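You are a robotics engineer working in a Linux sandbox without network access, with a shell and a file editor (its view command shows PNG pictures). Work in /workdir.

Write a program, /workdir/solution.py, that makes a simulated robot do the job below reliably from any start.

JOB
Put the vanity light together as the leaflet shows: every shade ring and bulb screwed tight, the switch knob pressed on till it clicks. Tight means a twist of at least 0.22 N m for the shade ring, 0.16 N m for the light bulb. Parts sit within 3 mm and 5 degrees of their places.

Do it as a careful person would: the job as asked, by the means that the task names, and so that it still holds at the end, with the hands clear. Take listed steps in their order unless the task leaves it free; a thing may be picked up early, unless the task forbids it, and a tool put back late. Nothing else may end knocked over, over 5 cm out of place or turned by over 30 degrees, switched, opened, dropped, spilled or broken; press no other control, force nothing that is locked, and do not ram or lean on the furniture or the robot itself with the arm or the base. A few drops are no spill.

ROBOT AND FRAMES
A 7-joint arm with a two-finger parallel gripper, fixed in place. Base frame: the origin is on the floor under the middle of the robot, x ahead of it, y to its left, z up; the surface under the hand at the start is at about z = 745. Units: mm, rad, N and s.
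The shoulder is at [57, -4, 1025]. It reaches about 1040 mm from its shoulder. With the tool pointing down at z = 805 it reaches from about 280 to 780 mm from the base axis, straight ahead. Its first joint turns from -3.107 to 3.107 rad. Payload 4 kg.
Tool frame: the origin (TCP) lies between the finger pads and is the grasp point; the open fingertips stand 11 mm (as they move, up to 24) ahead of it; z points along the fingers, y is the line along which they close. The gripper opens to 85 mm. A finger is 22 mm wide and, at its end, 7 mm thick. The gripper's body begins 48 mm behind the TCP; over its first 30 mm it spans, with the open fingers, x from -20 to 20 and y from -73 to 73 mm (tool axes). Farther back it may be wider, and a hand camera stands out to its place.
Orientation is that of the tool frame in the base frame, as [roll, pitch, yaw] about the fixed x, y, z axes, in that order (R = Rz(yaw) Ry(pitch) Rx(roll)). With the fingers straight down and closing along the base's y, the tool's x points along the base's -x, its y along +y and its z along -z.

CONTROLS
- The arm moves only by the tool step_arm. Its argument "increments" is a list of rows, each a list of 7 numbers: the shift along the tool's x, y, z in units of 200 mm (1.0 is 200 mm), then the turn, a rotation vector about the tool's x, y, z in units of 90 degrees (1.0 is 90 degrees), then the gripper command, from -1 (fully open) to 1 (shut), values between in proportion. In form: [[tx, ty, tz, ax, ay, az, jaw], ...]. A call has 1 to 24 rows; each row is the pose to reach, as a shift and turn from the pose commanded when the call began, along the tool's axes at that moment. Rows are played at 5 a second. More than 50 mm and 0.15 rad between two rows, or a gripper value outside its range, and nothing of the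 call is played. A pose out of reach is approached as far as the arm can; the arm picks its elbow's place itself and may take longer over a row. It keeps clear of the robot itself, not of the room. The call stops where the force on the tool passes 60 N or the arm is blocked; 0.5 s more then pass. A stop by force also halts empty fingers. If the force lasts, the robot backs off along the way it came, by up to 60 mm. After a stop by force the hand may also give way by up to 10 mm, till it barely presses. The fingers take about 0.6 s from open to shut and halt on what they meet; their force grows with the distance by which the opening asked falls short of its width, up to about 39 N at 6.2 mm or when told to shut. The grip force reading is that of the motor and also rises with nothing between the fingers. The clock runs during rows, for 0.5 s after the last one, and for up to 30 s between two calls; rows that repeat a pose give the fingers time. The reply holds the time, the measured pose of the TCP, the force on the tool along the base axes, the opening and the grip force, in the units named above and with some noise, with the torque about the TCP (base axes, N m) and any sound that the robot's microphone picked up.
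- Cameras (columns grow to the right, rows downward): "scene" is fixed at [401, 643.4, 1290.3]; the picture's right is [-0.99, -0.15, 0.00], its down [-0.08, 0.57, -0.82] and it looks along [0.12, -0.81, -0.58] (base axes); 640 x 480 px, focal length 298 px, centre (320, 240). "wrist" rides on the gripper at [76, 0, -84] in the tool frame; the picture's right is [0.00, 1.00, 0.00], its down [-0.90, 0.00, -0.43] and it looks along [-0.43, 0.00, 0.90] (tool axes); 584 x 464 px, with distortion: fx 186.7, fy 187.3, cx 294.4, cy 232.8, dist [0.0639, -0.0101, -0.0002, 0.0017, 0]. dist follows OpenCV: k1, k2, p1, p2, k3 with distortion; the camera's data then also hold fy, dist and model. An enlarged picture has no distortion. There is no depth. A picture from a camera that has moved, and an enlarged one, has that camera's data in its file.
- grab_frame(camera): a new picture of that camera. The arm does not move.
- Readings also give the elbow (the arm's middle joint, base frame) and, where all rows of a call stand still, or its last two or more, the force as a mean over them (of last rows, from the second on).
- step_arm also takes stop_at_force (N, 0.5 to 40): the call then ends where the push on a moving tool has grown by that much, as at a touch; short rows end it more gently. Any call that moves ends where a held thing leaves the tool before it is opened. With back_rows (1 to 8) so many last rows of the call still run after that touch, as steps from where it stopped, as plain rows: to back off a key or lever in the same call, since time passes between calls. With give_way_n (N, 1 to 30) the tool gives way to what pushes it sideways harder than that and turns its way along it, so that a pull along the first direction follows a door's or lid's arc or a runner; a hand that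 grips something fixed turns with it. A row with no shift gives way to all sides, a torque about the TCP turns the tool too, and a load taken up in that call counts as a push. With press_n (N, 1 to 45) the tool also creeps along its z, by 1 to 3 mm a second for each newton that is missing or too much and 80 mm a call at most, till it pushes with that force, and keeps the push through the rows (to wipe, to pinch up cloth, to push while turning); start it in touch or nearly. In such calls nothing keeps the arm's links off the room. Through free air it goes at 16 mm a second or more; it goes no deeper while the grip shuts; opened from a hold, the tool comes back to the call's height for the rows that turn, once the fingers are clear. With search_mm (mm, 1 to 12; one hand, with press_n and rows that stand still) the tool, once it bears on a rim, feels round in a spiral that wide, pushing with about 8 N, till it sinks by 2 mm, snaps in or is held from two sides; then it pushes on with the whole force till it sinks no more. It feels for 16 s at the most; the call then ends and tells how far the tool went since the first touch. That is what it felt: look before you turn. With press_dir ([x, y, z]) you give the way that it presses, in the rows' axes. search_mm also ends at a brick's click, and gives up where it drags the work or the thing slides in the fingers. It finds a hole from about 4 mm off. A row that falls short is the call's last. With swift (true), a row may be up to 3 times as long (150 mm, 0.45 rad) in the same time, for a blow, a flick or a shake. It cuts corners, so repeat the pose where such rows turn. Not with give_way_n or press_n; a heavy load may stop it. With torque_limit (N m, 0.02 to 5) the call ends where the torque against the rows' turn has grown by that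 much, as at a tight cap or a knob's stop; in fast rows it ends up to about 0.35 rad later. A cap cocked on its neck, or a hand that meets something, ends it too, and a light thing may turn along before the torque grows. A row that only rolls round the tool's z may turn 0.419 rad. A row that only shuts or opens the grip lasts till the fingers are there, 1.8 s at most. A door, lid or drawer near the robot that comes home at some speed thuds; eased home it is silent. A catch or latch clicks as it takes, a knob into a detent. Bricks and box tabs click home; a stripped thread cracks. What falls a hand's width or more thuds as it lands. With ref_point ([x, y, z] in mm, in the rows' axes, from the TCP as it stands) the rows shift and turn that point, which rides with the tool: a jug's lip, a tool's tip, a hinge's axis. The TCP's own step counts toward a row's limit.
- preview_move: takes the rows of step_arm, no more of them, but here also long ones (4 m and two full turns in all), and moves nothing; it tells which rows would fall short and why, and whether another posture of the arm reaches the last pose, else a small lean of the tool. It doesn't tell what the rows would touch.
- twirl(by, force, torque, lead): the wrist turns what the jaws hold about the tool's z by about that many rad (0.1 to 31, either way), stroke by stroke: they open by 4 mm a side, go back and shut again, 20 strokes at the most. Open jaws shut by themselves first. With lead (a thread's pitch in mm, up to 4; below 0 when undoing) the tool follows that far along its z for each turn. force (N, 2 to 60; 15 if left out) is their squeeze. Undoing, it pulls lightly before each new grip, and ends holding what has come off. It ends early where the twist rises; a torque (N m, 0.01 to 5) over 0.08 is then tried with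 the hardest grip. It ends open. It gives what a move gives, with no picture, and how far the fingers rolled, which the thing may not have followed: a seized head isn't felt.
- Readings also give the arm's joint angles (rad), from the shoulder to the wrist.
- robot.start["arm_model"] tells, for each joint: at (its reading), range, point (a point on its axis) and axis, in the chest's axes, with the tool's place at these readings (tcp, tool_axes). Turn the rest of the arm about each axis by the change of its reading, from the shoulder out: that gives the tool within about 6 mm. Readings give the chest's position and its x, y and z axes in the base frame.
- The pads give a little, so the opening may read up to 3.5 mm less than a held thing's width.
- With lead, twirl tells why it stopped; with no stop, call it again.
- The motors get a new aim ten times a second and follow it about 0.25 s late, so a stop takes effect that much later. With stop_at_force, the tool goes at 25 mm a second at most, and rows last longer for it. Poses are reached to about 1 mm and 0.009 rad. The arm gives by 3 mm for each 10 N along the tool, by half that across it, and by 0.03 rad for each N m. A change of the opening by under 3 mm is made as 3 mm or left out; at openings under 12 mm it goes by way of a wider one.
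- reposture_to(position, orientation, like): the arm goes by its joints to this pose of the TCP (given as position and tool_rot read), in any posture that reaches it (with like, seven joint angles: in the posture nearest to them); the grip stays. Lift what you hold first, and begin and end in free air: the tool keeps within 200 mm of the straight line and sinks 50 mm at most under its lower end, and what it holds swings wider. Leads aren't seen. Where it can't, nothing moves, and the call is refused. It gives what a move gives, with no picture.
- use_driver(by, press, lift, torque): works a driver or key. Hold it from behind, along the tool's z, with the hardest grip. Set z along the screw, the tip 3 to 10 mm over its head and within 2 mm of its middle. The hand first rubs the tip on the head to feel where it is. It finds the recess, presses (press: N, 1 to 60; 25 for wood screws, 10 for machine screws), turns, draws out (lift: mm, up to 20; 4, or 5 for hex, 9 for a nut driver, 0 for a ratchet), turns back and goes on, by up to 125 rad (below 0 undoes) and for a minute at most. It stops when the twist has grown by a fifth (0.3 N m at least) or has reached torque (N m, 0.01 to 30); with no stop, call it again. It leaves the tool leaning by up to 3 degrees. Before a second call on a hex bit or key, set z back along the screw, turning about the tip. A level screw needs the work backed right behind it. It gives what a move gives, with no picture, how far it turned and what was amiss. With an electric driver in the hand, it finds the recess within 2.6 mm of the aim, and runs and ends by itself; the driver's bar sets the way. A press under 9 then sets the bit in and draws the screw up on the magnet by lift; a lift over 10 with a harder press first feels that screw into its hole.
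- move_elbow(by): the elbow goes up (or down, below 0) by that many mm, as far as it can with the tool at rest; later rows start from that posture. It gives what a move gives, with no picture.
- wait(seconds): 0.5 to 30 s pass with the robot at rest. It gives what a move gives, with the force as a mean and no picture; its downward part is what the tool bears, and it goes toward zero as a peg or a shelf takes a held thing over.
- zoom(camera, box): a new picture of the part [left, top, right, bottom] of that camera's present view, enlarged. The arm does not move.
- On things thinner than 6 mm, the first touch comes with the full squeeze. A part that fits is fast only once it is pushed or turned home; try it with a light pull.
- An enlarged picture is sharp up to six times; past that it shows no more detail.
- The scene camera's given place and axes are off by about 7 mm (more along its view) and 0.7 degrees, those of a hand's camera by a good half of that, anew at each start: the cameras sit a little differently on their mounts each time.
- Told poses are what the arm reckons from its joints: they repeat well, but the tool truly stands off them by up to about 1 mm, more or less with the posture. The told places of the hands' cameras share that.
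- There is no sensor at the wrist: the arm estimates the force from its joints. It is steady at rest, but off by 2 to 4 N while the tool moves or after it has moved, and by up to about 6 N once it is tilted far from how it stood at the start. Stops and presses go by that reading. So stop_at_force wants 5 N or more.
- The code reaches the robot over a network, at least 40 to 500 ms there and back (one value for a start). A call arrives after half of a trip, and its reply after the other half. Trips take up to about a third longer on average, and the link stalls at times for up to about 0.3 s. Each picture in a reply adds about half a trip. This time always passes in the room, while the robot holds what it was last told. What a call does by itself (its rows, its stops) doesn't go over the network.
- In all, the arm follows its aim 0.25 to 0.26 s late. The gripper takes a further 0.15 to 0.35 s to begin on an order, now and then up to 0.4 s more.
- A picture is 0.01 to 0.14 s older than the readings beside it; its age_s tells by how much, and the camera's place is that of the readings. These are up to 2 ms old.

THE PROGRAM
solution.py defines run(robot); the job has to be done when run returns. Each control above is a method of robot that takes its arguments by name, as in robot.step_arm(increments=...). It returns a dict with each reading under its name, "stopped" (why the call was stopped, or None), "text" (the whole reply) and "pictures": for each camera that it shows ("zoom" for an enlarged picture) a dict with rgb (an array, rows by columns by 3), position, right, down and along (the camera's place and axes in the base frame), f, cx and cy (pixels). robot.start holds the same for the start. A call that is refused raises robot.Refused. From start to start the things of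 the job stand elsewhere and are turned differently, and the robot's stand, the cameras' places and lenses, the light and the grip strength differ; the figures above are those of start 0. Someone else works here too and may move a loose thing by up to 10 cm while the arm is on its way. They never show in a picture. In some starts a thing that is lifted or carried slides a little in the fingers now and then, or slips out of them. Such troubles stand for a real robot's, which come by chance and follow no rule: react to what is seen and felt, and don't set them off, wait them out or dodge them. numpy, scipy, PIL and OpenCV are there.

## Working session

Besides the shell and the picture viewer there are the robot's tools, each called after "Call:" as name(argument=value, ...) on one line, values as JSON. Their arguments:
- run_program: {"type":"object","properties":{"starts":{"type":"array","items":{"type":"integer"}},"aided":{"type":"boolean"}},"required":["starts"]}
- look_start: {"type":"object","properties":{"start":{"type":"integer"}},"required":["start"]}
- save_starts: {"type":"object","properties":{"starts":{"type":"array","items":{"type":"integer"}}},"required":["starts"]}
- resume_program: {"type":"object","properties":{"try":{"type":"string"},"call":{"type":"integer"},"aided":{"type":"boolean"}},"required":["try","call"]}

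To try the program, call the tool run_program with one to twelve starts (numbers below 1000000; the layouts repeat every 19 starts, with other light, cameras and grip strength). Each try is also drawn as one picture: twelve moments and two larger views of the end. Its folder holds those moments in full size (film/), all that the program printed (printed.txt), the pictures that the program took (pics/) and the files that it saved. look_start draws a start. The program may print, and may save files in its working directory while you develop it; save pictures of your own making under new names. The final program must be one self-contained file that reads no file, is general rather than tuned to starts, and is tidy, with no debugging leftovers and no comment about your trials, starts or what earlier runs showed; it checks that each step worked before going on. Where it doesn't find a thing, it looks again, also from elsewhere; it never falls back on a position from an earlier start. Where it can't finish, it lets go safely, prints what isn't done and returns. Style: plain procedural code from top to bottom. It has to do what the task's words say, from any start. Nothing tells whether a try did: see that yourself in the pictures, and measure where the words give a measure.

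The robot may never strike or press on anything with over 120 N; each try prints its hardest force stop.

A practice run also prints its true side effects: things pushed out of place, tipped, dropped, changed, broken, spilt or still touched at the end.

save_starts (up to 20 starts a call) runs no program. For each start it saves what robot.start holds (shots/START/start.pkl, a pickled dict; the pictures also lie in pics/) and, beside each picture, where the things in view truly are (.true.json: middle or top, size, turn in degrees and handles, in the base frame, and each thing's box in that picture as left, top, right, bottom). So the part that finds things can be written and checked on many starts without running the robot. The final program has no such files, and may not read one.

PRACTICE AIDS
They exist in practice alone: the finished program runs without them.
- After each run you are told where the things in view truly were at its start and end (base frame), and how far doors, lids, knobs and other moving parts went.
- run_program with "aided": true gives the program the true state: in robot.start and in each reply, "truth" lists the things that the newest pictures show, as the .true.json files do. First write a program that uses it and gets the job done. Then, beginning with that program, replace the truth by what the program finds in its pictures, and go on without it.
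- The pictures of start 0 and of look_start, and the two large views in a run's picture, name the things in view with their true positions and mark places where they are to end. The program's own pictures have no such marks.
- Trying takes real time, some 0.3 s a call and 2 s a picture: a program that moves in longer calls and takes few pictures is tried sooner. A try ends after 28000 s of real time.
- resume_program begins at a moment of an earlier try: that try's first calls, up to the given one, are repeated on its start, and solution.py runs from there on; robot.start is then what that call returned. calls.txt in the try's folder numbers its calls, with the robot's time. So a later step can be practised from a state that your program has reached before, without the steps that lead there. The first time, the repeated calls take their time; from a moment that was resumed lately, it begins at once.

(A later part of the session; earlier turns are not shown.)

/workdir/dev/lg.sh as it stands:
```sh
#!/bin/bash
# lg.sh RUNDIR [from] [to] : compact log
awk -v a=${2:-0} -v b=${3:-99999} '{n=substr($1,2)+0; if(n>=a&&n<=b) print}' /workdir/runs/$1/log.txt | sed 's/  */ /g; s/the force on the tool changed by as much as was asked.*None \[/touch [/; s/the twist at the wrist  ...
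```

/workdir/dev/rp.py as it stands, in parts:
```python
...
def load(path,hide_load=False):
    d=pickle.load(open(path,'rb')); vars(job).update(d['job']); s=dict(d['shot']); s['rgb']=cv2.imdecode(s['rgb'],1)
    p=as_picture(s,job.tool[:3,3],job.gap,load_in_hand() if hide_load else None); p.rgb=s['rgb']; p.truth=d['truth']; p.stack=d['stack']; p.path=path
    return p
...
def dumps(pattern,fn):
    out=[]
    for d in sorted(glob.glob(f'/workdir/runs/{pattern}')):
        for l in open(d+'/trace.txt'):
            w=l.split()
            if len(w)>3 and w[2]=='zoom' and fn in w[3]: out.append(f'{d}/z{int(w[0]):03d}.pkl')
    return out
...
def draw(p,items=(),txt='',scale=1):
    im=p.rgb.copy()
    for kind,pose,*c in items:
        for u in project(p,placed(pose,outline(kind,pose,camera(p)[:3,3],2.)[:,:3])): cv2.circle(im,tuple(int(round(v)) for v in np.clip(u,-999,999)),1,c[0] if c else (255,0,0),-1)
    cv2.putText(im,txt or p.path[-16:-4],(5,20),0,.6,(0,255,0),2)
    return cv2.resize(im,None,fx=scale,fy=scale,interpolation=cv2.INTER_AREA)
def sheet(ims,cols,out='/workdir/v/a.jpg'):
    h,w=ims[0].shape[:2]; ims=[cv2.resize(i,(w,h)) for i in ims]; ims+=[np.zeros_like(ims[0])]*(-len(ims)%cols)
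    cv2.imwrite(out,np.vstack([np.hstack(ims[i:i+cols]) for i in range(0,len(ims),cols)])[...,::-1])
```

Call:
run_program(starts=[76,77,78,79,80,81,82,83,84,104], aided=true)

```text
start 76: the program ran to its end; ended at 1942 s after 965 calls; force stops 0; side effects: none; picture: runs/024_start76/film.png
truly, at the start (base frame, mm): lamp bar middle [659.0, -98.0, 781.0], turned -85.0 degrees; glass shade middle [840.0, 290.0, 775.0], turned -97.0 degrees; glass shade middle [473.0, 276.0, 775.0], turned -100.0 degrees; glass shade middle [432.0, -459.0, 775.0], turned -116.0 degrees; shade ring middle [508.0, 99.0, 760.0], turned 117.0 degrees; light bulb middle [408.0, -48.0, 765.0], turned 119.0 degrees; shade ring middle [714.0, 250.0, 760.0], turned 103.0 degrees; light bulb middle [400.0, -259.0, 765.0], turned -26.0 degrees; shade ring middle [510.0, -28.0, 760.0], turned 11.0 degrees; light bulb middle [589.0, -509.0, 765.0], turned -137.0 degrees; switch knob middle [654.0, -454.0, 756.0], turned -162.0 degrees; center cap middle [500.0, 585.0, 752.0], turned -90.0 degrees; thumb nut middle [485.0, 650.0, 754.0], turned -90.0 degrees
truly, at the end (base frame, mm): lamp bar middle [658.0, -99.0, 781.0], turned -85.0 degrees; glass shade middle [659.0, -100.0, 809.0], turned -86.0 degrees; glass shade middle [645.0, 61.0, 809.0], turned -146.0 degrees; glass shade middle [672.0, -258.0, 809.0], turned -85.0 degrees; shade ring middle [644.0, 61.0, 797.0], turned 89.0 degrees; light bulb middle [408.0, -48.0, 765.0], turned 119.0 degrees; light bulb middle [400.0, -259.0, 765.0], turned -26.0 degrees; shade ring middle [658.0, -98.0, 797.0], turned -168.0 degrees; light bulb middle [589.0, -509.0, 765.0], turned -137.0 degrees; switch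 knob middle [681.0, -350.0, 783.0], turned -159.0 degrees; bulb holder middle [460.0, -211.0, 756.0], turned -90.0 degrees; leaflet middle [911.0, -43.0, 878.0], turned -86.0 degrees
Trouble: the knob slipped out of the fingers.
Trouble: the ring slipped out of the fingers.
Trouble: the ring slipped out of the fingers.
Trouble: the ring slipped out of the fingers.
Trouble: the ring does not run down its thread to a tight seat.
Trouble: the ring does not run down its thread to a tight seat.
Trouble: the ring does not run down its thread to a tight seat.
Trouble: found no place to look from.
Trouble: found no place to look from.
Trouble: found no place to look from.
Trouble: found no place to look from.
Trouble: found no place to look from.
Trouble: found no place to look from.
Trouble: found no place to look from.
Trouble: found no place to look from.
Not done: ring, ring, bulb, bulb, bulb.

start 77: the program ran to its end; ended at 1604 s after 564 calls; force stops 0; side effects: none; picture: runs/024_start77/film.png
truly, at the start (base frame, mm): lamp bar middle [615.0, 270.0, 781.0], turned -90.0 degrees; glass shade middle [801.0, 598.0, 775.0], turned -160.0 degrees; glass shade middle [475.0, 689.0, 775.0], turned -117.0 degrees; glass shade middle [494.0, -131.0, 775.0], turned -99.0 degrees; shade ring middle [384.0, 231.0, 760.0], turned 176.0 degrees; light bulb middle [413.0, 312.0, 765.0], turned -27.0 degrees; shade ring middle [480.0, 430.0, 760.0], turned 82.0 degrees; light bulb middle [380.0, 125.0, 765.0], turned -174.0 degrees; shade ring middle [482.0, 345.0, 760.0], turned 101.0 degrees; light bulb middle [408.0, 63.0, 765.0], turned 21.0 degrees; switch knob middle [728.0, -70.0, 756.0], turned 129.0 degrees
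truly, at the end (base frame, mm): lamp bar middle [614.0, 270.0, 781.0], turned -90.0 degrees; glass shade middle [615.0, 270.0, 809.0], turned 150.0 degrees; glass shade middle [614.0, 430.0, 809.0], turned -150.0 degrees; glass shade middle [615.0, 110.0, 809.0], turned -90.0 degrees; shade ring middle [614.0, 270.0, 797.0], turned 161.0 degrees; light bulb middle [614.0, 270.0, 835.0], turned -44.0 degrees; shade ring middle [614.0, 110.0, 797.0], turned 37.0 degrees; light bulb middle [614.0, 110.0, 835.0], turned -97.0 degrees; shade ring middle [615.0, 430.0, 797.0], turned 89.0 degrees; light bulb middle [615.0, 430.0, 835.0], turned 124.0 degrees; switch knob middle [614.0, 18.0, 783.0], turned 152.0 degrees; bulb holder middle [460.0, 140.0, 756.0], turned -90.0 degrees
Trouble: the shade slipped out of the fingers.
Trouble: the bulb slipped out of the fingers.
Trouble: the bulb slipped out of the fingers.
Trouble: no clear way for the arm.
The vanity light is assembled.

start 78: the program ran to its end; ended at 1040 s after 528 calls; force stops 0; side effects: bar ring1 on the floor; picture: runs/024_start78/film.png
truly, at the start (base frame, mm): lamp bar middle [649.0, 172.0, 781.0], turned -91.0 degrees; glass shade middle [620.0, 589.0, 775.0], turned -83.0 degrees; glass shade middle [432.0, 493.0, 775.0], turned 101.0 degrees; glass shade middle [453.0, -214.0, 775.0], turned -88.0 degrees; shade ring middle [476.0, 331.0, 760.0], turned -94.0 degrees; light bulb middle [541.0, 131.0, 765.0], turned 28.0 degrees; shade ring middle [386.0, -29.0, 760.0], turned -23.0 degrees; light bulb middle [646.0, -199.0, 765.0], turned 12.0 degrees; shade ring middle [450.0, 251.0, 760.0], turned 20.0 degrees; light bulb middle [460.0, -35.0, 790.0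], turned -90.0 degrees; switch knob middle [568.0, -179.0, 756.0], turned -159.0 degrees; bulb holder middle [460.0, 40.0, 756.0], turned -90.0 degrees
truly, at the end (base frame, mm): lamp bar middle [649.0, 172.0, 781.0], turned -91.0 degrees; glass shade middle [649.0, 171.0, 809.0], turned -91.0 degrees; glass shade middle [651.0, 331.0, 809.0], turned 89.0 degrees; glass shade middle [646.0, 12.0, 809.0], turned -31.0 degrees; shade ring middle [522.0, 349.0, 760.0], turned -87.0 degrees; light bulb middle [541.0, 131.0, 765.0], turned 28.0 degrees; shade ring middle [277.0, 643.0, 29.0], turned 79.0 degrees; light bulb middle [646.0, -199.0, 765.0], turned 12.0 degrees; shade ring middle [450.0, 251.0, 760.0], turned 20.0 degrees; light bulb middle [460.0, -35.0, 790.0], turned -90.0 degrees; switch knob middle [644.0, -80.0, 783.0], turned -119.0 degrees
Trouble: the knob slipped out of the fingers.
Trouble: the ring slipped out of the fingers.
Trouble: the ring slipped out of the fingers.
Not done: ring, ring, ring, bulb, bulb, bulb.

start 79: the program ran to its end; ended at 263 s after 159 calls; force stops 0; side effects: none; picture: runs/024_start79/film.png
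truly, at the start (base frame, mm): lamp bar middle [576.0, 185.0, 781.0], turned -89.0 degrees; glass shade middle [718.0, 594.0, 775.0], turned -17.0 degrees; glass shade middle [493.0, 638.0, 775.0], turned 76.0 degrees; glass shade middle [651.0, -217.0, 775.0], turned -78.0 degrees; shade ring middle [457.0, 231.0, 760.0], turned -9.0 degrees; light bulb middle [321.0, 31.0, 765.0], turned 149.0 degrees; shade ring middle [445.0, 310.0, 760.0], turned 129.0 degrees; light bulb middle [325.0, 142.0, 765.0], turned 157.0 degrees; shade ring middle [366.0, 489.0, 760.0], turned 21.0 degrees; light bulb middle [391.0, -237.0, 765.0], turned -70.0 degrees; switch knob middle [692.0, -43.0, 756.0], turned 59.0 degrees
truly, at the end (base frame, mm): lamp bar middle [576.0, 185.0, 781.0], turned -89.0 degrees; glass shade middle [718.0, 594.0, 775.0], turned -17.0 degrees; glass shade middle [493.0, 638.0, 775.0], turned 76.0 degrees; glass shade middle [651.0, -217.0, 775.0], turned -78.0 degrees; shade ring middle [457.0, 231.0, 760.0], turned -9.0 degrees; light bulb middle [321.0, 31.0, 765.0], turned 149.0 degrees; shade ring middle [445.0, 310.0, 760.0], turned 129.0 degrees; light bulb middle [325.0, 142.0, 765.0], turned 157.0 degrees; shade ring middle [366.0, 489.0, 760.0], turned 21.0 degrees; light bulb middle [391.0, -237.0, 765.0], turned -70.0 degrees; switch knob middle [673.0, -51.0, 757.0], turned 111.0 degrees; bulb holder middle [410.0, 40.0, 756.0], turned -90.0 degrees; leaflet middle [765.0, 220.0, 878.0], turned -92.0 degrees
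Trouble: the knob slipped out of the fingers.
Trouble: found no way to take the knob.
Trouble: found no way to take the knob.
Trouble: found no way to take the knob.
Trouble: found no way to take the knob.
Trouble: found no way to take the knob.
Trouble: found no way to take the knob.
Trouble: found no way to take the knob.
Trouble: found no way to take the knob.
Trouble: found no way to take the knob.
Not done: knob, shade, shade, shade, ring, ring, ring, bulb, bulb, bulb.

start 80: the program ran to its end; ended at 1478 s after 507 calls; force stops 0; side effects: none; picture: runs/024_start80/film.png
truly, at the start (base frame, mm): lamp bar middle [627.0, 120.0, 781.0], turned -98.0 degrees; glass shade middle [751.0, 510.0, 775.0], turned 86.0 degrees; glass shade middle [565.0, 620.0, 775.0], turned 179.0 degrees; glass shade middle [508.0, -278.0, 775.0], turned -94.0 degrees; shade ring middle [463.0, 354.0, 760.0], turned 177.0 degrees; light bulb middle [377.0, 102.0, 765.0], turned -7.0 degrees; shade ring middle [397.0, 280.0, 760.0], turned 37.0 degrees; light bulb middle [476.0, 14.0, 790.0], turned -90.0 degrees; shade ring middle [411.0, 195.0, 760.0], turned 27.0 degrees; light bulb middle [400.0, -20.0, 765.0], turned 6.0 degrees; switch knob middle [752.0, -203.0, 756.0], turned 23.0 degrees
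truly, at the end (base frame, mm): lamp bar middle [628.0, 120.0, 781.0], turned -98.0 degrees; glass shade middle [651.0, 278.0, 809.0], turned 82.0 degrees; glass shade middle [628.0, 119.0, 809.0], turned 142.0 degrees; glass shade middle [605.0, -39.0, 809.0], turned -38.0 degrees; shade ring middle [651.0, 278.0, 797.0], turned 154.0 degrees; light bulb middle [651.0, 278.0, 835.0], turned 110.0 degrees; shade ring middle [604.0, -39.0, 797.0], turned -24.0 degrees; light bulb middle [628.0, 120.0, 835.0], turned -75.0 degrees; shade ring middle [628.0, 120.0, 797.0], turned 18.0 degrees; light bulb middle [604.0, -39.0, 835.0], turned 67.0 degrees; switch knob middle [591.0, -130.0, 783.0], turned 24.0 degrees; bulb holder middle [476.0, 14.0, 756.0], turned -90.0 degrees; leaflet middle [907.0, 173.0, 878.0], turned -95.0 degrees
Trouble: the shade slipped out of the fingers.
Trouble: the bulb slipped out of the fingers.
Trouble: the bulb slipped out of the fingers.
The vanity light is assembled.

start 81: the program ran to its end; ended at 1564 s after 1029 calls; force stops 0; side effects: none; picture: runs/024_start81/film.png
truly, at the start (base frame, mm): lamp bar middle [615.0, 170.0, 781.0], turned -90.0 degrees; glass shade middle [786.0, 576.0, 775.0], turned -175.0 degrees; glass shade middle [542.0, 583.0, 775.0], turned -86.0 degrees; glass shade middle [487.0, -257.0, 775.0], turned -116.0 degrees; shade ring middle [470.0, 323.0, 760.0], turned 106.0 degrees; light bulb middle [465.0, 193.0, 765.0], turned -73.0 degrees; shade ring middle [376.0, 180.0, 760.0], turned 113.0 degrees; light bulb middle [484.0, 13.0, 790.0], turned -95.0 degrees; shade ring middle [375.0, 47.0, 760.0], turned -163.0 degrees; light bulb middle [388.0, -73.0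, 765.0], turned 178.0 degrees; switch knob middle [648.0, -182.0, 756.0], turned -15.0 degrees; bulb holder middle [484.0, 13.0, 756.0], turned -95.0 degrees
truly, at the end (base frame, mm): lamp bar middle [615.0, 170.0, 781.0], turned -90.0 degrees; glass shade middle [786.0, 576.0, 775.0], turned -175.0 degrees; glass shade middle [542.0, 583.0, 775.0], turned -86.0 degrees; glass shade middle [487.0, -257.0, 775.0], turned -116.0 degrees; shade ring middle [470.0, 323.0, 760.0], turned 106.0 degrees; light bulb middle [465.0, 193.0, 765.0], turned -73.0 degrees; shade ring middle [376.0, 180.0, 760.0], turned 113.0 degrees; light bulb middle [484.0, 13.0, 790.0], turned -95.0 degrees; shade ring middle [375.0, 47.0, 760.0], turned -163.0 degrees; light bulb middle [388.0, -73.0, 765.0], turned 178.0 degrees; switch knob middle [675.0, -191.0, 756.0], turned 168.0 degrees; bulb holder middle [484.0, 13.0, 756.0], turned -95.0 degrees
Trouble: the knob slipped out of the fingers.
Trouble: the knob does not go on.
Trouble: the knob does not go on.
Trouble: the knob does not go on.
Trouble: the knob does not go on.
Trouble: the knob does not go on.
Trouble: the knob does not go on.
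Trouble: the knob does not go on.
Trouble: the knob does not go on.
Not done: knob, shade, shade, shade, ring, ring, ring, bulb, bulb, bulb.

start 82: the program ran to its end; ended at 241 s after 169 calls; force stops 0; side effects: none; picture: runs/024_start82/film.png
truly, at the start (base frame, mm): lamp bar middle [683.0, 186.0, 781.0], turned -90.0 degrees; glass shade middle [674.0, 622.0, 775.0], turned -113.0 degrees; glass shade middle [483.0, 521.0, 775.0], turned -88.0 degrees; glass shade middle [472.0, -208.0, 775.0], turned 111.0 degrees; shade ring middle [570.0, 382.0, 760.0], turned -65.0 degrees; light bulb middle [711.0, -161.0, 765.0], turned 112.0 degrees; shade ring middle [524.0, 300.0, 760.0], turned -81.0 degrees; light bulb middle [438.0, 364.0, 765.0], turned 160.0 degrees; shade ring middle [495.0, 191.0, 760.0], turned -175.0 degrees; light bulb middle [441.0, 92.0, 765.0], turned 8.0 degrees; switch knob middle [577.0, -29.0, 756.0], turned 96.0 degrees; bulb holder middle [510.0, 40.0, 756.0], turned -90.0 degrees
truly, at the end (base frame, mm): lamp bar middle [683.0, 186.0, 781.0], turned -90.0 degrees; glass shade middle [674.0, 622.0, 775.0], turned -113.0 degrees; glass shade middle [483.0, 521.0, 775.0], turned -88.0 degrees; glass shade middle [472.0, -208.0, 775.0], turned 111.0 degrees; shade ring middle [570.0, 382.0, 760.0], turned -65.0 degrees; light bulb middle [711.0, -161.0, 765.0], turned 112.0 degrees; shade ring middle [524.0, 300.0, 760.0], turned -81.0 degrees; light bulb middle [438.0, 364.0, 765.0], turned 160.0 degrees; shade ring middle [495.0, 191.0, 760.0], turned -175.0 degrees; light bulb middle [441.0, 92.0, 765.0], turned 8.0 degrees; switch knob middle [584.0, 92.0, 757.0], turned 65.0 degrees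; bulb holder middle [510.0, 40.0, 756.0], turned -90.0 degrees
Trouble: the knob slipped out of the fingers.
Trouble: found no way to take the knob.
Trouble: found no way to take the knob.
Trouble: found no way to take the knob.
Trouble: found no way to take the knob.
Trouble: found no way to take the knob.
Trouble: found no way to take the knob.
Trouble: found no way to take the knob.
Trouble: found no way to take the knob.
Trouble: found no way to take the knob.
Not done: knob, shade, shade, shade, ring, ring, ring, bulb, bulb, bulb.

start 83: the program ran to its end; ended at 1913 s after 880 calls; force stops 0; side effects: none; picture: runs/024_start83/film.png
truly, at the start (base frame, mm): lamp bar middle [715.0, 120.0, 781.0], turned -90.0 degrees; glass shade middle [781.0, 570.0, 775.0], turned -150.0 degrees; glass shade middle [561.0, 451.0, 775.0], turned 95.0 degrees; glass shade middle [713.0, -271.0, 775.0], turned 78.0 degrees; shade ring middle [604.0, 284.0, 760.0], turned 88.0 degrees; light bulb middle [615.0, -24.0, 765.0], turned -107.0 degrees; shade ring middle [518.0, 294.0, 760.0], turned -76.0 degrees; light bulb middle [597.0, 183.0, 765.0], turned 19.0 degrees; shade ring middle [505.0, 156.0, 760.0], turned 29.0 degrees; light bulb middle [480.0, -97.0, 765.0], turned -172.0 degrees; switch knob middle [813.0, 117.0, 756.0], turned 114.0 degrees
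truly, at the end (base frame, mm): lamp bar middle [714.0, 120.0, 781.0], turned -90.0 degrees; glass shade middle [715.0, 121.0, 809.0], turned 150.0 degrees; glass shade middle [714.0, 281.0, 809.0], turned 91.0 degrees; glass shade middle [715.0, -40.0, 809.0], turned 90.0 degrees; shade ring middle [714.0, 120.0, 797.0], turned 63.0 degrees; light bulb middle [621.0, 26.0, 765.0], turned -14.0 degrees; shade ring middle [714.0, 280.0, 797.0], turned -115.0 degrees; light bulb middle [780.0, -180.0, 765.0], turned -45.0 degrees; shade ring middle [715.0, -40.0, 797.0], turned -5.0 degrees; light bulb middle [714.0, 280.0, 835.0], turned -106.0 degrees; switch knob middle [715.0, -132.0, 783.0], turned 102.0 degrees; bulb holder middle [559.0, -10.0, 756.0], turned -90.0 degrees
Trouble: the bulb slipped out of the fingers.
Trouble: the shade slipped out of the fingers.
Trouble: the fingers did not close on the ring (gap 0.0).
Trouble: the ring slipped out of the fingers.
Trouble: the bulb slipped out of the fingers.
Trouble: the bulb slipped out of the fingers.
Trouble: found no place to look from.
Trouble: found no way to take the bulb.
Trouble: found no way to take the bulb.
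Trouble: found no way to take the bulb.
Trouble: found no way to take the bulb.
Trouble: found no way to take the bulb.
Trouble: found no way to take the bulb.
Trouble: found no way to take the bulb.
Trouble: found no way to take the bulb.
Trouble: found no way to take the bulb.
Trouble: found no way to take the bulb.
Trouble: found no way to take the bulb.
Trouble: found no way to take the bulb.
Not done: bulb, bulb.

start 84: the program ran to its end; ended at 263 s after 162 calls; force stops 0; side effects: none; picture: runs/024_start84/film.png
truly, at the start (base frame, mm): lamp bar middle [620.0, 47.0, 781.0], turned -91.0 degrees; glass shade middle [698.0, 453.0, 775.0], turned -23.0 degrees; glass shade middle [473.0, 434.0, 775.0], turned -171.0 degrees; glass shade middle [448.0, -288.0, 775.0], turned -13.0 degrees; shade ring middle [465.0, 260.0, 760.0], turned -99.0 degrees; light bulb middle [395.0, 182.0, 765.0], turned 130.0 degrees; shade ring middle [510.0, 153.0, 760.0], turned -80.0 degrees; light bulb middle [516.0, -94.0, 765.0], turned -73.0 degrees; shade ring middle [353.0, -122.0, 760.0], turned -164.0 degrees; light bulb middle [435.0, 100.0, 765.0], turned 1.0 degrees; switch knob middle [714.0, -313.0, 756.0], turned -102.0 degrees; bulb holder middle [460.0, -60.0, 756.0], turned -90.0 degrees
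truly, at the end (base frame, mm): lamp bar middle [620.0, 47.0, 781.0], turned -91.0 degrees; glass shade middle [698.0, 453.0, 775.0], turned -23.0 degrees; glass shade middle [473.0, 434.0, 775.0], turned -171.0 degrees; glass shade middle [448.0, -288.0, 775.0], turned -13.0 degrees; shade ring middle [465.0, 260.0, 760.0], turned -99.0 degrees; light bulb middle [395.0, 182.0, 765.0], turned 130.0 degrees; shade ring middle [510.0, 153.0, 760.0], turned -80.0 degrees; light bulb middle [516.0, -94.0, 765.0], turned -73.0 degrees; shade ring middle [353.0, -122.0, 760.0], turned -164.0 degrees; light bulb middle [435.0, 100.0, 765.0], turned 1.0 degrees; switch knob middle [758.0, -342.0, 757.0], turned -121.0 degrees; bulb holder middle [460.0, -60.0, 756.0], turned -90.0 degrees
Trouble: the knob slipped out of the fingers.
Trouble: found no way to take the knob.
Trouble: found no way to take the knob.
Trouble: found no way to take the knob.
Trouble: found no way to take the knob.
Trouble: found no way to take the knob.
Trouble: found no way to take the knob.
Trouble: found no way to take the knob.
Trouble: found no way to take the knob.
Trouble: found no way to take the knob.
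Not done: knob, shade, shade, shade, ring, ring, ring, bulb, bulb, bulb.

start 104: the program ran to its end; ended at 1810 s after 591 calls; force stops 0; side effects: none; picture: runs/024_start104/film.png
truly, at the start (base frame, mm): lamp bar middle [694.0, 207.0, 781.0], turned -87.0 degrees; glass shade middle [793.0, 663.0, 775.0], turned 145.0 degrees; glass shade middle [537.0, 661.0, 775.0], turned -141.0 degrees; glass shade middle [522.0, -169.0, 775.0], turned -180.0 degrees; shade ring middle [565.0, 469.0, 760.0], turned -158.0 degrees; light bulb middle [455.0, 462.0, 765.0], turned 15.0 degrees; shade ring middle [467.0, 323.0, 760.0], turned -86.0 degrees; light bulb middle [497.0, 233.0, 765.0], turned -99.0 degrees; shade ring middle [423.0, 108.0, 760.0], turned 4.0 degrees; light bulb middle [663.0, -153.0, 765.0], turned 139.0 degrees; switch knob middle [574.0, 14.0, 756.0], turned 100.0 degrees; bulb holder middle [510.0, 90.0, 756.0], turned -90.0 degrees
truly, at the end (base frame, mm): lamp bar middle [696.0, 209.0, 781.0], turned -87.0 degrees; glass shade middle [697.0, 208.0, 809.0], turned 93.0 degrees; glass shade middle [688.0, 368.0, 809.0], turned -147.0 degrees; glass shade middle [704.0, 49.0, 809.0], turned -147.0 degrees; shade ring middle [696.0, 209.0, 797.0], turned 163.0 degrees; light bulb middle [688.0, 368.0, 835.0], turned 67.0 degrees; shade ring middle [688.0, 368.0, 797.0], turned -93.0 degrees; light bulb middle [696.0, 209.0, 835.0], turned 169.0 degrees; shade ring middle [703.0, 49.0, 797.0], turned -31.0 degrees; light bulb middle [703.0, 49.0, 835.0], turned -99.0 degrees; switch knob middle [707.0, -43.0, 783.0], turned 87.0 degrees; bulb holder middle [510.0, 90.0, 756.0], turned -90.0 degrees
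Trouble: the shade slipped out of the fingers.
Trouble: the bulb slipped out of the fingers.
Trouble: the bulb slipped out of the fingers.
The vanity light is assembled.
```

```bash
cd /workdir; for s in 76 78; do echo "== $s"; bash dev/lg.sh 024_start$s | grep -v "confirm\|track\| bar \[\|stock" | awk '/INJECT drop ring/{f=1} f' | head -62 | cut -c1-170; done
```

```text
== 76
[247 392s] INJECT drop ring [508.7 97.8 904.8] 40.62
[248 394s] >> step_arm None thud [508.7, 97.8, 904.8] [0.2, -1.3, 0.5] 58.0
[249 396s] PRINT Trouble: the ring slipped out of the fingers.
[249 396s] attempt:1625 / next_step:1619 / bring:1468 / put_on:1370 / take_aim:1735 / play:336 q [1.175, 0.454, 0.958, 2.374, 0.29, -0.162, -0.81]
[256 406s] candidate ring 0.91 [534. 94. 760.] 0.0
[256 406s] candidate ring 0.57 [607. 134. 790.] 1.6
[256 406s] candidate ring 0.45 [622. -18. 790.] 1.6
[256 406s] candidate ring 0.44 [635. 152. 790.] 1.6
[256 406s] candidate ring 0.41 [612. -51. 790.] 1.6
[256 406s] relocate ring [ 12.78 -2.75 -129.64] | true-est [ 0. -0.7 -0.1] tilt 0 est 0
[261 413s] bring ring [(1.8, ([534., 94.]), 0), (0.3, ([509., -28.]), 0), (0.3, ([714., 250.]), 0)]
[269 422s] plan ring pick [ -0.06 450.58 779.64 0. 0. 0.44] place [ 0.1 588.22 825.66 -0. 0. 0.51] hold [0. 0. 0.] 19.5
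[280 442s] INJECT drop ring [578.8 10.9 905.1] 23.61
[282 446s] PRINT Trouble: the ring slipped out of the fingers.
[282 446s] attempt:1625 / next_step:1619 / bring:1468 / put_on:1370 / take_aim:1735 / play:336 q [0.216, 0.911, 0.262, 0.977, -0.021, 1.641, 0.483]
[287 454s] candidate ring 0.78 [489. -67. 760.] 0.0
[287 454s] candidate ring 0.5 [628. -24. 790.] 1.6
[287 454s] relocate ring [ -82.5 -74.53 -127.49] | true-est [ 0. -1. -0.2] tilt 180 est 0
[292 458s] bring ring [(1.8, ([534., 94.]), 0), (1.8, ([489., -67.]), 1), (0.3, ([714., 250.]), 0)]
[298 466s] plan ring pick [ 0.37 700.49 779.64 0. -0. -0.46] place [ 0.1 588.06 825.66 -0. 0. -0.54] hold [0. 0. 0.] 19.5
[309 486s] INJECT drop ring [713.1 250.1 871.8] 50.42
[310 488s] >> step_arm None thud [713.4, 249.6, 871.7] [0.2, 0.1, -0.7] 58.5
[311 491s] PRINT Trouble: the ring slipped out of the fingers.
[311 491s] attempt:1625 / next_step:1619 / bring:1468 / put_on:1370 / take_aim:1735 / play:336 q [1.04, 0.927, 0.778, 1.695, -0.34, -0.003, -0.48]
[318 502s] candidate ring 0.8 [740. 256. 760.] 0.0
[318 502s] candidate ring 0.37 [615. 148. 790.] 1.6
[318 502s] candidate ring 0.35 [676. 132. 790.] 1.6
[318 502s] relocate ring [ 10.59 7.66 -99.2 ] | true-est [-0.6 -0.6 -0.1] tilt 0 est 0
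[323 509s] bring ring [(1.8, ([534., 94.]), 0), (1.8, ([489., -67.]), 1), (2.2, ([740., 256.]), 0)]
[329 516s] plan ring pick [ 0.2 483.3 779.58 0. -0. -0.19] place [ 0.1 588.39 825.66 -0. 0. -0.54] hold [0. 0. 0.] 19.5
[339 535s] hold ring 0.82 [ 0.36 -0.19 -0.31] [-0.23 -0.13 -0. ] | true-est [-0.1 0.6 0. ] tilt 0 est 1
[340 535s] place ring [-0.64 -0.04 0. ] 0.24
[344 542s] >> step_arm stopped in row 20: the force on the tool changed by as much as was ask None [644.1, 61.1, 825.8] [1.2, -1.3, 1.3] 48.1
[344 542s] put on ring [-0.22 0.01 0.21]
[349 548s] inspect ring 0.92 [0.17 0.13 8.74] [-0.27 -0.6 0.01]
[355 620s] twirl 14.0 None [ 0.29 0.93 -5.1 ] 70.7
[356 660s] twirl 5.03 TIGHT [-0.01 0.33 -8.1 ] 70.7
[357 672s] twirl 0.02 TIGHT [-0.11 0.33 -8.1 ] 70.7
[362 677s] inspect ring 0.8 [-0.34 1.09 2.11] [ 0.72 -0.06 0.37]
[365 681s] bring ring [(1.8, ([489., -67.]), 1), (2.2, ([740., 256.]), 1)]
[371 686s] plan ring pick [ -0.16 434.58 779.71 0. 0. 0.67] place [ -0.16 607.28 825.66 -0. 0. 0.78] hold [0. 0. 0.] 19.5
[381 705s] hold ring 0.89 [ 1.13 0.73 -2.06] [-0.03 0.22 0. ] | true-est [-0.8 -1.6 -2.1] tilt 180 est 0
[382 705s] place ring [-0.22 -0.14 0. ] 0.09
[386 712s] put on ring [ 0.82 -0.03 -6.6 ]
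[391 718s] inspect ring 0.78 [0.28 0.29 1.84] [0.24 0.19 0.06]
[397 791s] twirl 14.0 None [-0.35 -0.49 -0. ] 70.5
[398 854s] twirl 14.0 None [-0.45 -0.59 1. ] 70.5
[399 917s] twirl 13.79 None [-0.05 0.41 2.3 ] 70.5
[400 978s] twirl 12.57 None [ 0.05 -0.09 3.5 ] 70.5
[401 1038s] twirl 12.57 None [-0.95 0.51 5. ] 70.5
[402 1098s] twirl 12.39 None [-0.55 0.41 6.7 ] 70.5
[404 1101s] PRINT Trouble: the ring does not run down its thread to a tight seat.
[404 1101s] attempt:1625 / next_step:1612 / finish:1569 / screw_tight:1553 q [0.169, 0.925, 0.756, 1.127, -0.606, 1.3, -2.773]
[409 1110s] inspect ring 0.75 [ 0.17 -0.48 -0.35] [-0.53 -0.05 0.07]
[415 1183s] twirl 14.0 None [ 0.43 -0.74 -0.41] 70.5
[416 1243s] twirl 12.92 None [-0.37 0.26 2.19] 70.5
[417 1304s] twirl 12.57 None [-0.37 0.76 2.89] 70.5
[418 1365s] twirl 12.57 None [0.63 0.76 6.49] 70.5
[419 1426s] twirl 12.39 None [-0.07 0.66 8.69] 70.5
[420 1486s] twirl 12.57 None [ 0.43 -0.54 10.29] 70.5
[422 1489s] PRINT Trouble: the ring does not run down its thread to a tight seat.
[422 1489s] attempt:1625 / next_step:1612 / finish:1569 / screw_tight:1553 q [0.164, 0.927, 0.749, 1.114, -0.593, 1.309, -2.78]
== 78
[223 405s] INJECT drop ring [475.2 331.1 838.9] 45.38
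[225 410s] PRINT Trouble: the ring slipped out of the fingers.
[225 410s] attempt:1625 / next_step:1619 / bring:1468 / put_on:1370 / take_aim:1735 / play:336 q [1.22, 0.682, 0.496, 2.278, -0.161, -0.468, -0.372]
[232 422s] candidate ring 0.86 [522. 349. 760.] 0.0
[232 422s] candidate ring 0.49 [610. 407. 791.] 1.6
[232 422s] candidate ring 0.4 [617. 388. 783.] 0.0
[232 422s] candidate ring 0.38 [609. 376. 791.] 1.6
[232 422s] relocate ring [ 33.56 11.74 -64.36] | true-est [ 0. 0.5 -0.5] tilt 0 est 0
[237 429s] bring ring [(0.3, ([450., 252.]), 1), (1.8, ([522., 349.]), 0), (0.3, ([386., -29.]), 2)]
[245 440s] plan ring pick [ -0.09 327.56 780.06 -0. 0. -0.44] place [ 0.02 585.95 826.01 -0. 0. -0.56] hold [0. 0. 0.] 19.5
[256 462s] INJECT drop ring [386. -29.4 839.3] 34.21
[257 464s] >> step_arm None thud, thud [385.9, -29.2, 839.2] [-0.5, -1.6, -0.7] 58.0
[258 467s] PRINT Trouble: the ring slipped out of the fingers.
[258 467s] attempt:1625 / next_step:1619 / bring:1468 / put_on:1370 / take_aim:1735 / play:336 q [0.052, 0.78, 0.471, 1.7, -0.405, 1.37, 0.084]
[289 513s] candidate ring 0.54 [730. 386. 769.] 1.6
[289 513s] candidate ring 0.48 [622. 411. 791.] 1.6
[289 513s] candidate ring 0.38 [608. -59. 791.] 1.6
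[319 576s] candidate ring 0.37 [623. 408. 791.] 1.6
[319 576s] candidate ring 0.36 [606. 267. 791.] 1.6
[348 640s] candidate ring 0.48 [603. 141. 791.] 1.6
[348 640s] candidate ring 0.41 [627. -92. 791.] 1.6
[348 640s] candidate ring 0.35 [605. 247. 791.] 1.6
[378 703s] candidate ring 0.42 [619. 407. 791.] 1.6
[378 703s] candidate ring 0.39 [611. -61. 791.] 1.6
[378 703s] candidate ring 0.38 [607. 300. 791.] 1.6
[408 765s] candidate ring 0.39 [612. -62. 791.] 1.6
[408 765s] candidate ring 0.37 [624. 409. 791.] 1.6
[408 765s] candidate ring 0.36 [605. 270. 791.] 1.6
[437 827s] candidate ring 0.49 [603. 141. 791.] 1.6
[437 827s] candidate ring 0.39 [603. 109. 791.] 1.6
[437 827s] candidate ring 0.38 [605. 247. 791.] 1.6
[437 827s] candidate ring 0.36 [600. -25. 791.] 1.6
[467 889s] candidate ring 0.52 [729. 387. 769.] 1.6
[467 889s] candidate ring 0.46 [618. 406. 791.] 1.6
[467 889s] candidate ring 0.39 [611. -62. 791.] 1.6
[497 953s] candidate ring 0.37 [609. -60. 791.] 1.6
[497 953s] candidate ring 0.36 [606. 267. 791.] 1.6
[526 1017s] candidate ring 0.48 [603. 141. 791.] 1.6
[526 1017s] candidate ring 0.42 [627. -92. 791.] 1.6
[526 1017s] candidate ring 0.4 [609. 104. 791.] 1.6
[526 1017s] candidate ring 0.37 [600. -40. 791.] 1.6
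[528 1040s] PRINT Not done: ring, ring, ring, bulb, bulb, bulb.
[528 1040s] end; real 1040 cpu 198
```

```bash
cd /workdir; for s in 79 81 82 84; do echo "== $s"; bash dev/lg.sh 024_start$s | grep -v "track\| bar \[\|stock" | grep -A9 INJECT | grep -v "attempt\|confirm [^k]" | cut -c1-170; done; echo == 83;  bash dev/lg.sh 024_start83 | grep "INJECT\|PRINT\|attempt\|relocate\|aside\|bring bulb\|plan bulb" | head -50| cut -c1-190; echo == 77;  bash dev/lg.sh 024_start77 | grep -B6 -A2 "no clear way" | cut -c1-190
```

```text
== 79
[60 110s] INJECT drop knob [691.8 -43.4 819.6] 0.21
[62 114s] PRINT Trouble: the knob slipped out of the fingers.
[67 123s] candidate knob 0.96 [673. -51. 757.] 1.6
[67 123s] candidate knob 0.63 [567. 33. 778.] 0.0
[67 123s] candidate knob 0.6 [673. -50. 756.] 0.0
[67 123s] candidate knob 0.57 [567. 29. 779.] 1.6
[67 123s] relocate knob [-18.42 -7.16 -44.96] | true-est [-0. -0.3 0. ] tilt 90 est 90
[70 128s] bring knob [(inf, ([673., -51.]), 0)]
[73 132s] confirm knob 1.0 [-0.17 -0.21 -0.01] | true-est [ 0.1 -0.1 0. ] tilt 90 est 90
== 81
[64 112s] INJECT drop knob [ 640.3 -157.8 808.5] 19.82
[66 116s] PRINT Trouble: the knob slipped out of the fingers.
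[71 124s] candidate knob 1.0 [ 589. -151. 757.] 0.0
[71 124s] candidate knob 0.46 [ 589. -151. 758.] 1.6
[71 124s] relocate knob [-45.5 5.53 -35.24] | true-est [-0.2 1.8 -0.8] tilt 180 est 0
[74 128s] bring knob [(1.7, ([ 589., -151.]), 0)]
[77 132s] confirm knob 0.67 [ 0.08 0.93 -0.02] | true-est [-0.3 0.8 -0.8] tilt 180 est 0
== 82
[63 110s] INJECT drop knob [656.9 -56. 825. ] 45.72
[65 115s] PRINT Trouble: the knob slipped out of the fingers.
[70 123s] inspect knob 0.67 [ 0.17 -0.18 4.23] [-0.27 0.1 0.01] | true-est [-99.6 157.4 -29.8] tilt 90 est 0
[75 128s] candidate knob 0.76 [582. 92. 756.] 1.6
[75 128s] candidate knob 0.55 [ 726. -137. 756.] 1.6
[75 128s] candidate knob 0.54 [581. 93. 756.] 0.0
[75 128s] candidate knob 0.49 [ 729. -137. 756.] 0.0
[75 128s] relocate knob [-88.02 148.19 -55.35] | true-est [ 1.7 -0. 0.6] tilt 90 est 90
[80 135s] bring knob [(7.4, ([582., 92.]), 0)]
== 84
[63 111s] INJECT drop knob [ 712.8 -313.6 840.5] 52.6
[65 116s] PRINT Trouble: the knob slipped out of the fingers.
[70 123s] candidate knob 0.78 [ 757. -340. 758.] 1.6
[70 123s] candidate knob 0.63 [ 758. -341. 757.] 0.0
[70 123s] relocate knob [ 30.32 -20.16 -71.08] | true-est [ 1.4 -2.1 -0.5] tilt 90 est 90
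[73 128s] bring knob [(7.4, ([ 757., -340.]), 0)]
[76 132s] confirm knob 0.83 [-0.28 -0.49 0. ] | true-est [ 1.7 -1.6 -0.5] tilt 90 est 90
[76 132s] confirm knob 0.83 [-0. 0. 0.] | true-est [ 1.7 -1.6 -0.5] tilt 90 est 90
[76 132s] move aside knob [ 756.33 -340.4 757.53] [ 736.62 -254.13 756.66]
== 83
[89 146s] move aside bulb [599.91 165.96 768.51] [895.61 -98.69 768.63]
[92 148s] plan bulb pick [ 0.29 564.12 772.94 0.46 -0.15 1.23] place [ -0.12 839.41 773.06 0.24 -0.42 0.51] hold [-15. 49. 7.] 5.0
[108 184s] move aside bulb [613.4 -5.43 768.5 ] [575.1 200.76 768.63]
[111 186s] plan bulb pick [ -0.01 555.1 787.42 0.03 0.09 -1.46] place [ 0.37 551.83 787.56 -0.06 -0.06 0.72] hold [-3. 78. 4.] 19.0
[121 209s] PRINT Trouble: the bulb slipped out of the fingers.
[121 209s] attempt:1625 / next_step:1617 / make_room:1443 / move_aside:1428 / lay_down:1391 / travel:940 / follow:345 / play:336 q [0.384, 0.794, 0.4, 1.358, -0.264, 1.07, -0.419]
[143 245s] INJECT drop shade [ 694.4 -209.3 903.3] 20.37
[145 249s] PRINT Trouble: the shade slipped out of the fingers.
[145 249s] attempt:1625 / next_step:1619 / bring:1468 / put_on:1370 / take_aim:1735 / play:336 q [-0.019, 0.859, 0.353, 1.089, 0.044, 1.035, 0.532]
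[152 260s] relocate shade [ -1.04 -4.21 -105.45] | true-est [ 0.2 -0.6 -0.3] tilt 0 est 0
[256 433s] PRINT Trouble: the fingers did not close on the ring (gap 0.0).
[256 433s] attempt:1625 / next_step:1619 / bring:1464 / pick_up:1278 q [0.248, 0.738, -0.133, 1.751, 0.143, 0.661, -0.513]
[264 446s] relocate ring [ 87.3 -24.35 0.01] | true-est [-0.9 0.1 -0.2] tilt 0 est 0
[361 809s] PRINT Trouble: the ring slipped out of the fingers.
[361 809s] attempt:1625 / next_step:1619 / bring:1468 / put_on:1370 / take_aim:1736 / take_aim:1338 / viewpoint:1064 / follow:345 / play:336 q [0.176, 0.698, -0.073, 1.311, 0.052, 1.133, 0.0
[364 812s] relocate ring [ -25.12 27.9 -125.82] | true-est [-0.3 -0.9 -0.1] tilt 0 est 0
[409 987s] relocate bulb [ 4.38 -35.46 -64.09] | true-est [-0. -0.8 0.3] tilt 79 est 78
[412 989s] bring bulb [(2.4, ([897., -98.]), 2), (inf, ([613., 42.]), 1), (3.0, ([482., -79.]), 2)]
[418 995s] plan bulb pick [ -0.12 841.06 772.49 0.45 -0.52 0.71] place [ -0.05 656.39 868.02 -0.68 -0.04 1.63] hold [ 0. 39. 0.] 5.0
[427 1014s] INJECT drop bulb [ 895.4 -100.9 826.4] 39.59
[429 1019s] PRINT Trouble: the bulb slipped out of the fingers.
[429 1019s] attempt:1625 / next_step:1619 / bring:1468 / put_on:1370 / take_aim:1735 / play:336 q [-0.422, 1.311, -0.513, 0.572, -0.082, 0.871, 1.018]
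[434 1026s] relocate bulb [-103.32 -69.78 -53.68] | true-est [-0.1 -1.3 -0.3] tilt 79 est 79
[437 1030s] bring bulb [(inf, ([ 795., -169.]), 2), (inf, ([613., 42.]), 1), (3.0, ([482., -79.]), 2)]
[443 1037s] plan bulb pick [ -0.18 429.76 772.94 -0.47 -0.02 -1.52] place [ -0.07 655.84 867.41 0.84 -0.17 -1.77] hold [ 0. 49. 0.] 5.0
[452 1057s] INJECT drop bulb [483. -75.7 854.1] 29.39
[454 1062s] PRINT Trouble: the bulb slipped out of the fingers.
[454 1062s] attempt:1625 / next_step:1619 / bring:1468 / put_on:1370 / take_aim:1735 / play:336 q [0.59, 0.695, 0.642, 1.841, 0.155, 0.81, -1.852]
[459 1072s] relocate bulb [ 12.32 116.36 -80.94] | true-est [-0.8 0. 0.6] tilt 79 est 77
[462 1077s] bring bulb [(inf, ([ 795., -169.]), 2), (inf, ([613., 42.]), 1), (8.3, ([495., 38.]), 2)]
[468 1084s] plan bulb pick [ 0.08 432.9 782.4 0.11 -0.27 1.47] place [ -0.08 654.15 869.33 1.18 -0.22 -1.75] hold [ 0. 69. 0.] 14.5
[539 1101s] PRINT Trouble: found no place to look from.
[539 1101s] attempt:1625 / next_step:1619 / bring:1468 / put_on:1370 / take_aim:1736 / take_aim:1338 / viewpoint:1067 q [-0.229, 0.557, -0.258, 2.157, -0.143, 0.178, 1.705]
[547 1123s] bring bulb [(inf, ([ 795., -169.]), 2), (inf, ([613., 42.]), 1), (9.4, ([494., 38.]), 2)]
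[550 1128s] move aside bulb [496.46 38.35 768.52] [535.04 220.51 768.63]
[553 1131s] plan bulb pick [ 0.09 434.3 782.44 -0.09 -0.27 1.41] place [ 0.44 523.84 783.12 -0.03 0. 0.65] hold [-13. 78. 11.] 14.5
[568 1164s] bring bulb [(inf, ([ 795., -169.]), 2), (inf, ([613., 42.]), 1), (2.9, ([536., 221.]), 0)]
[574 1170s] plan bulb pick [ 0.43 523.52 773.27 0.21 -0.24 0.71] place [ 0.41 711.07 866.71 -0.96 -0.38 1.95] hold [ 0. 59. 0.] 5.0
[611 1333s] bring bulb [(inf, ([ 795., -169.]), 2), (inf, ([613., 42.]), 1)]
[614 1336s] move aside bulb [613.12 42.48 768.54] [534.18 200.04 768.63]
[615 1339s] move aside bulb [613.12 42.48 768.54] [534.18 200.04 768.63]
[616 1341s] move aside bulb [613.12 42.48 768.54] [534.18 200.04 768.63]
[617 1344s] move aside bulb [613.12 42.48 768.54] [534.18 200.04 768.63]
[618 1346s] move aside bulb [613.12 42.48 768.54] [553.47 400.11 768.63]
[619 1349s] move aside bulb [613.12 42.48 768.54] [553.47 400.11 768.63]
[620 1351s] move aside bulb [613.12 42.48 768.54] [553.47 400.11 768.63]
[621 1354s] move aside bulb [613.12 42.48 768.54] [553.47 400.11 768.63]
[622 1356s] move aside bulb [613.12 42.48 768.54] [573.26 460.18 768.63]
[623 1359s] move aside bulb [613.12 42.48 768.54] [573.26 460.18 768.63]
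[624 1361s] move aside bulb [613.12 42.48 768.54] [573.26 460.18 768.63]
== 77
[443 1184s] preview: row 6, 7, 8 (row 6: joint 6, 7 at its end (1 is at the shoulder); short by 14.0 mm and 1.815 rad; another posture of the arm reaches the last pose)
[444 1184s] preview: row 6, 7, 8 (row 6: joint 6, 7 at its end (1 is at the shoulder); short by 14.0 mm and 1.815 rad; another posture of the arm reaches the last pose)
[445 1184s] preview: row 5, 6, 7, 8 (row 5: joint 7 at its end (1 is at the shoulder); short by 41.0 mm and 0.401 rad; another posture of the arm reaches the last pose)
[446 1184s] preview: row 5, 6, 7, 8 (row 5: joint 6, 7 at its end (1 is at the shoulder); short by 38.0 mm and 0.367 rad; another posture of the arm reaches the last pose)
[447 1184s] preview: row 5, 6, 7, 8 (row 5: joint 6, 7 at its end (1 is at the shoulder); short by 14.0 mm and 0.14 rad; another posture of the arm reaches the last pose)
[448 1184s] preview: row 5, 6, 7, 8 (row 5: joint 6, 7 at its end (1 is at the shoulder); short by 10.0 mm and 0.105 rad; another posture of the arm reaches the last pose)
[448 1184s] PRINT Trouble: no clear way for the arm.
[448 1184s] attempt:1625 / next_step:1619 / bring:1466 / move_aside:1428 / lay_down:1391 / travel:939 q [1.143, 0.595, 0.721, 2.21, -0.316, 0.417, -2.642]
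[451 1191s] >> step_arm stopped in row 15: the force on the tool changed by as much as was ask None [389.9, 139.4, 783.1] [-0.6, -2.3, 0.6] 46.4
```

```bash
cd /workdir/dev; cat > y9.py <<'E'
exec(open('/workdir/dev/rp.py').read())
ims=[]
for f in ['024_start76/z331','024_start76/z373','024_start76/z339','024_start76/z381','024_start76/z349','024_start76/z391']:
    fs=sorted(glob.glob(f'/workdir/runs/{f[:-3]}*.pkl'),key=lambda g:abs(int(g[-7:-4])-int(f[-3:])))
    ims.append(draw(load(fs[0])))
for pat in ['024_start81','024_start84']:
    for f in dumps(pat,'pick_up')[1:2]: ims.append(draw(load(f)))
ims.append(draw(load('/workdir/runs/024_start84/z076.pkl')))
sheet(ims,4)
E
python3 y9.py
```

```text
(no output)
```

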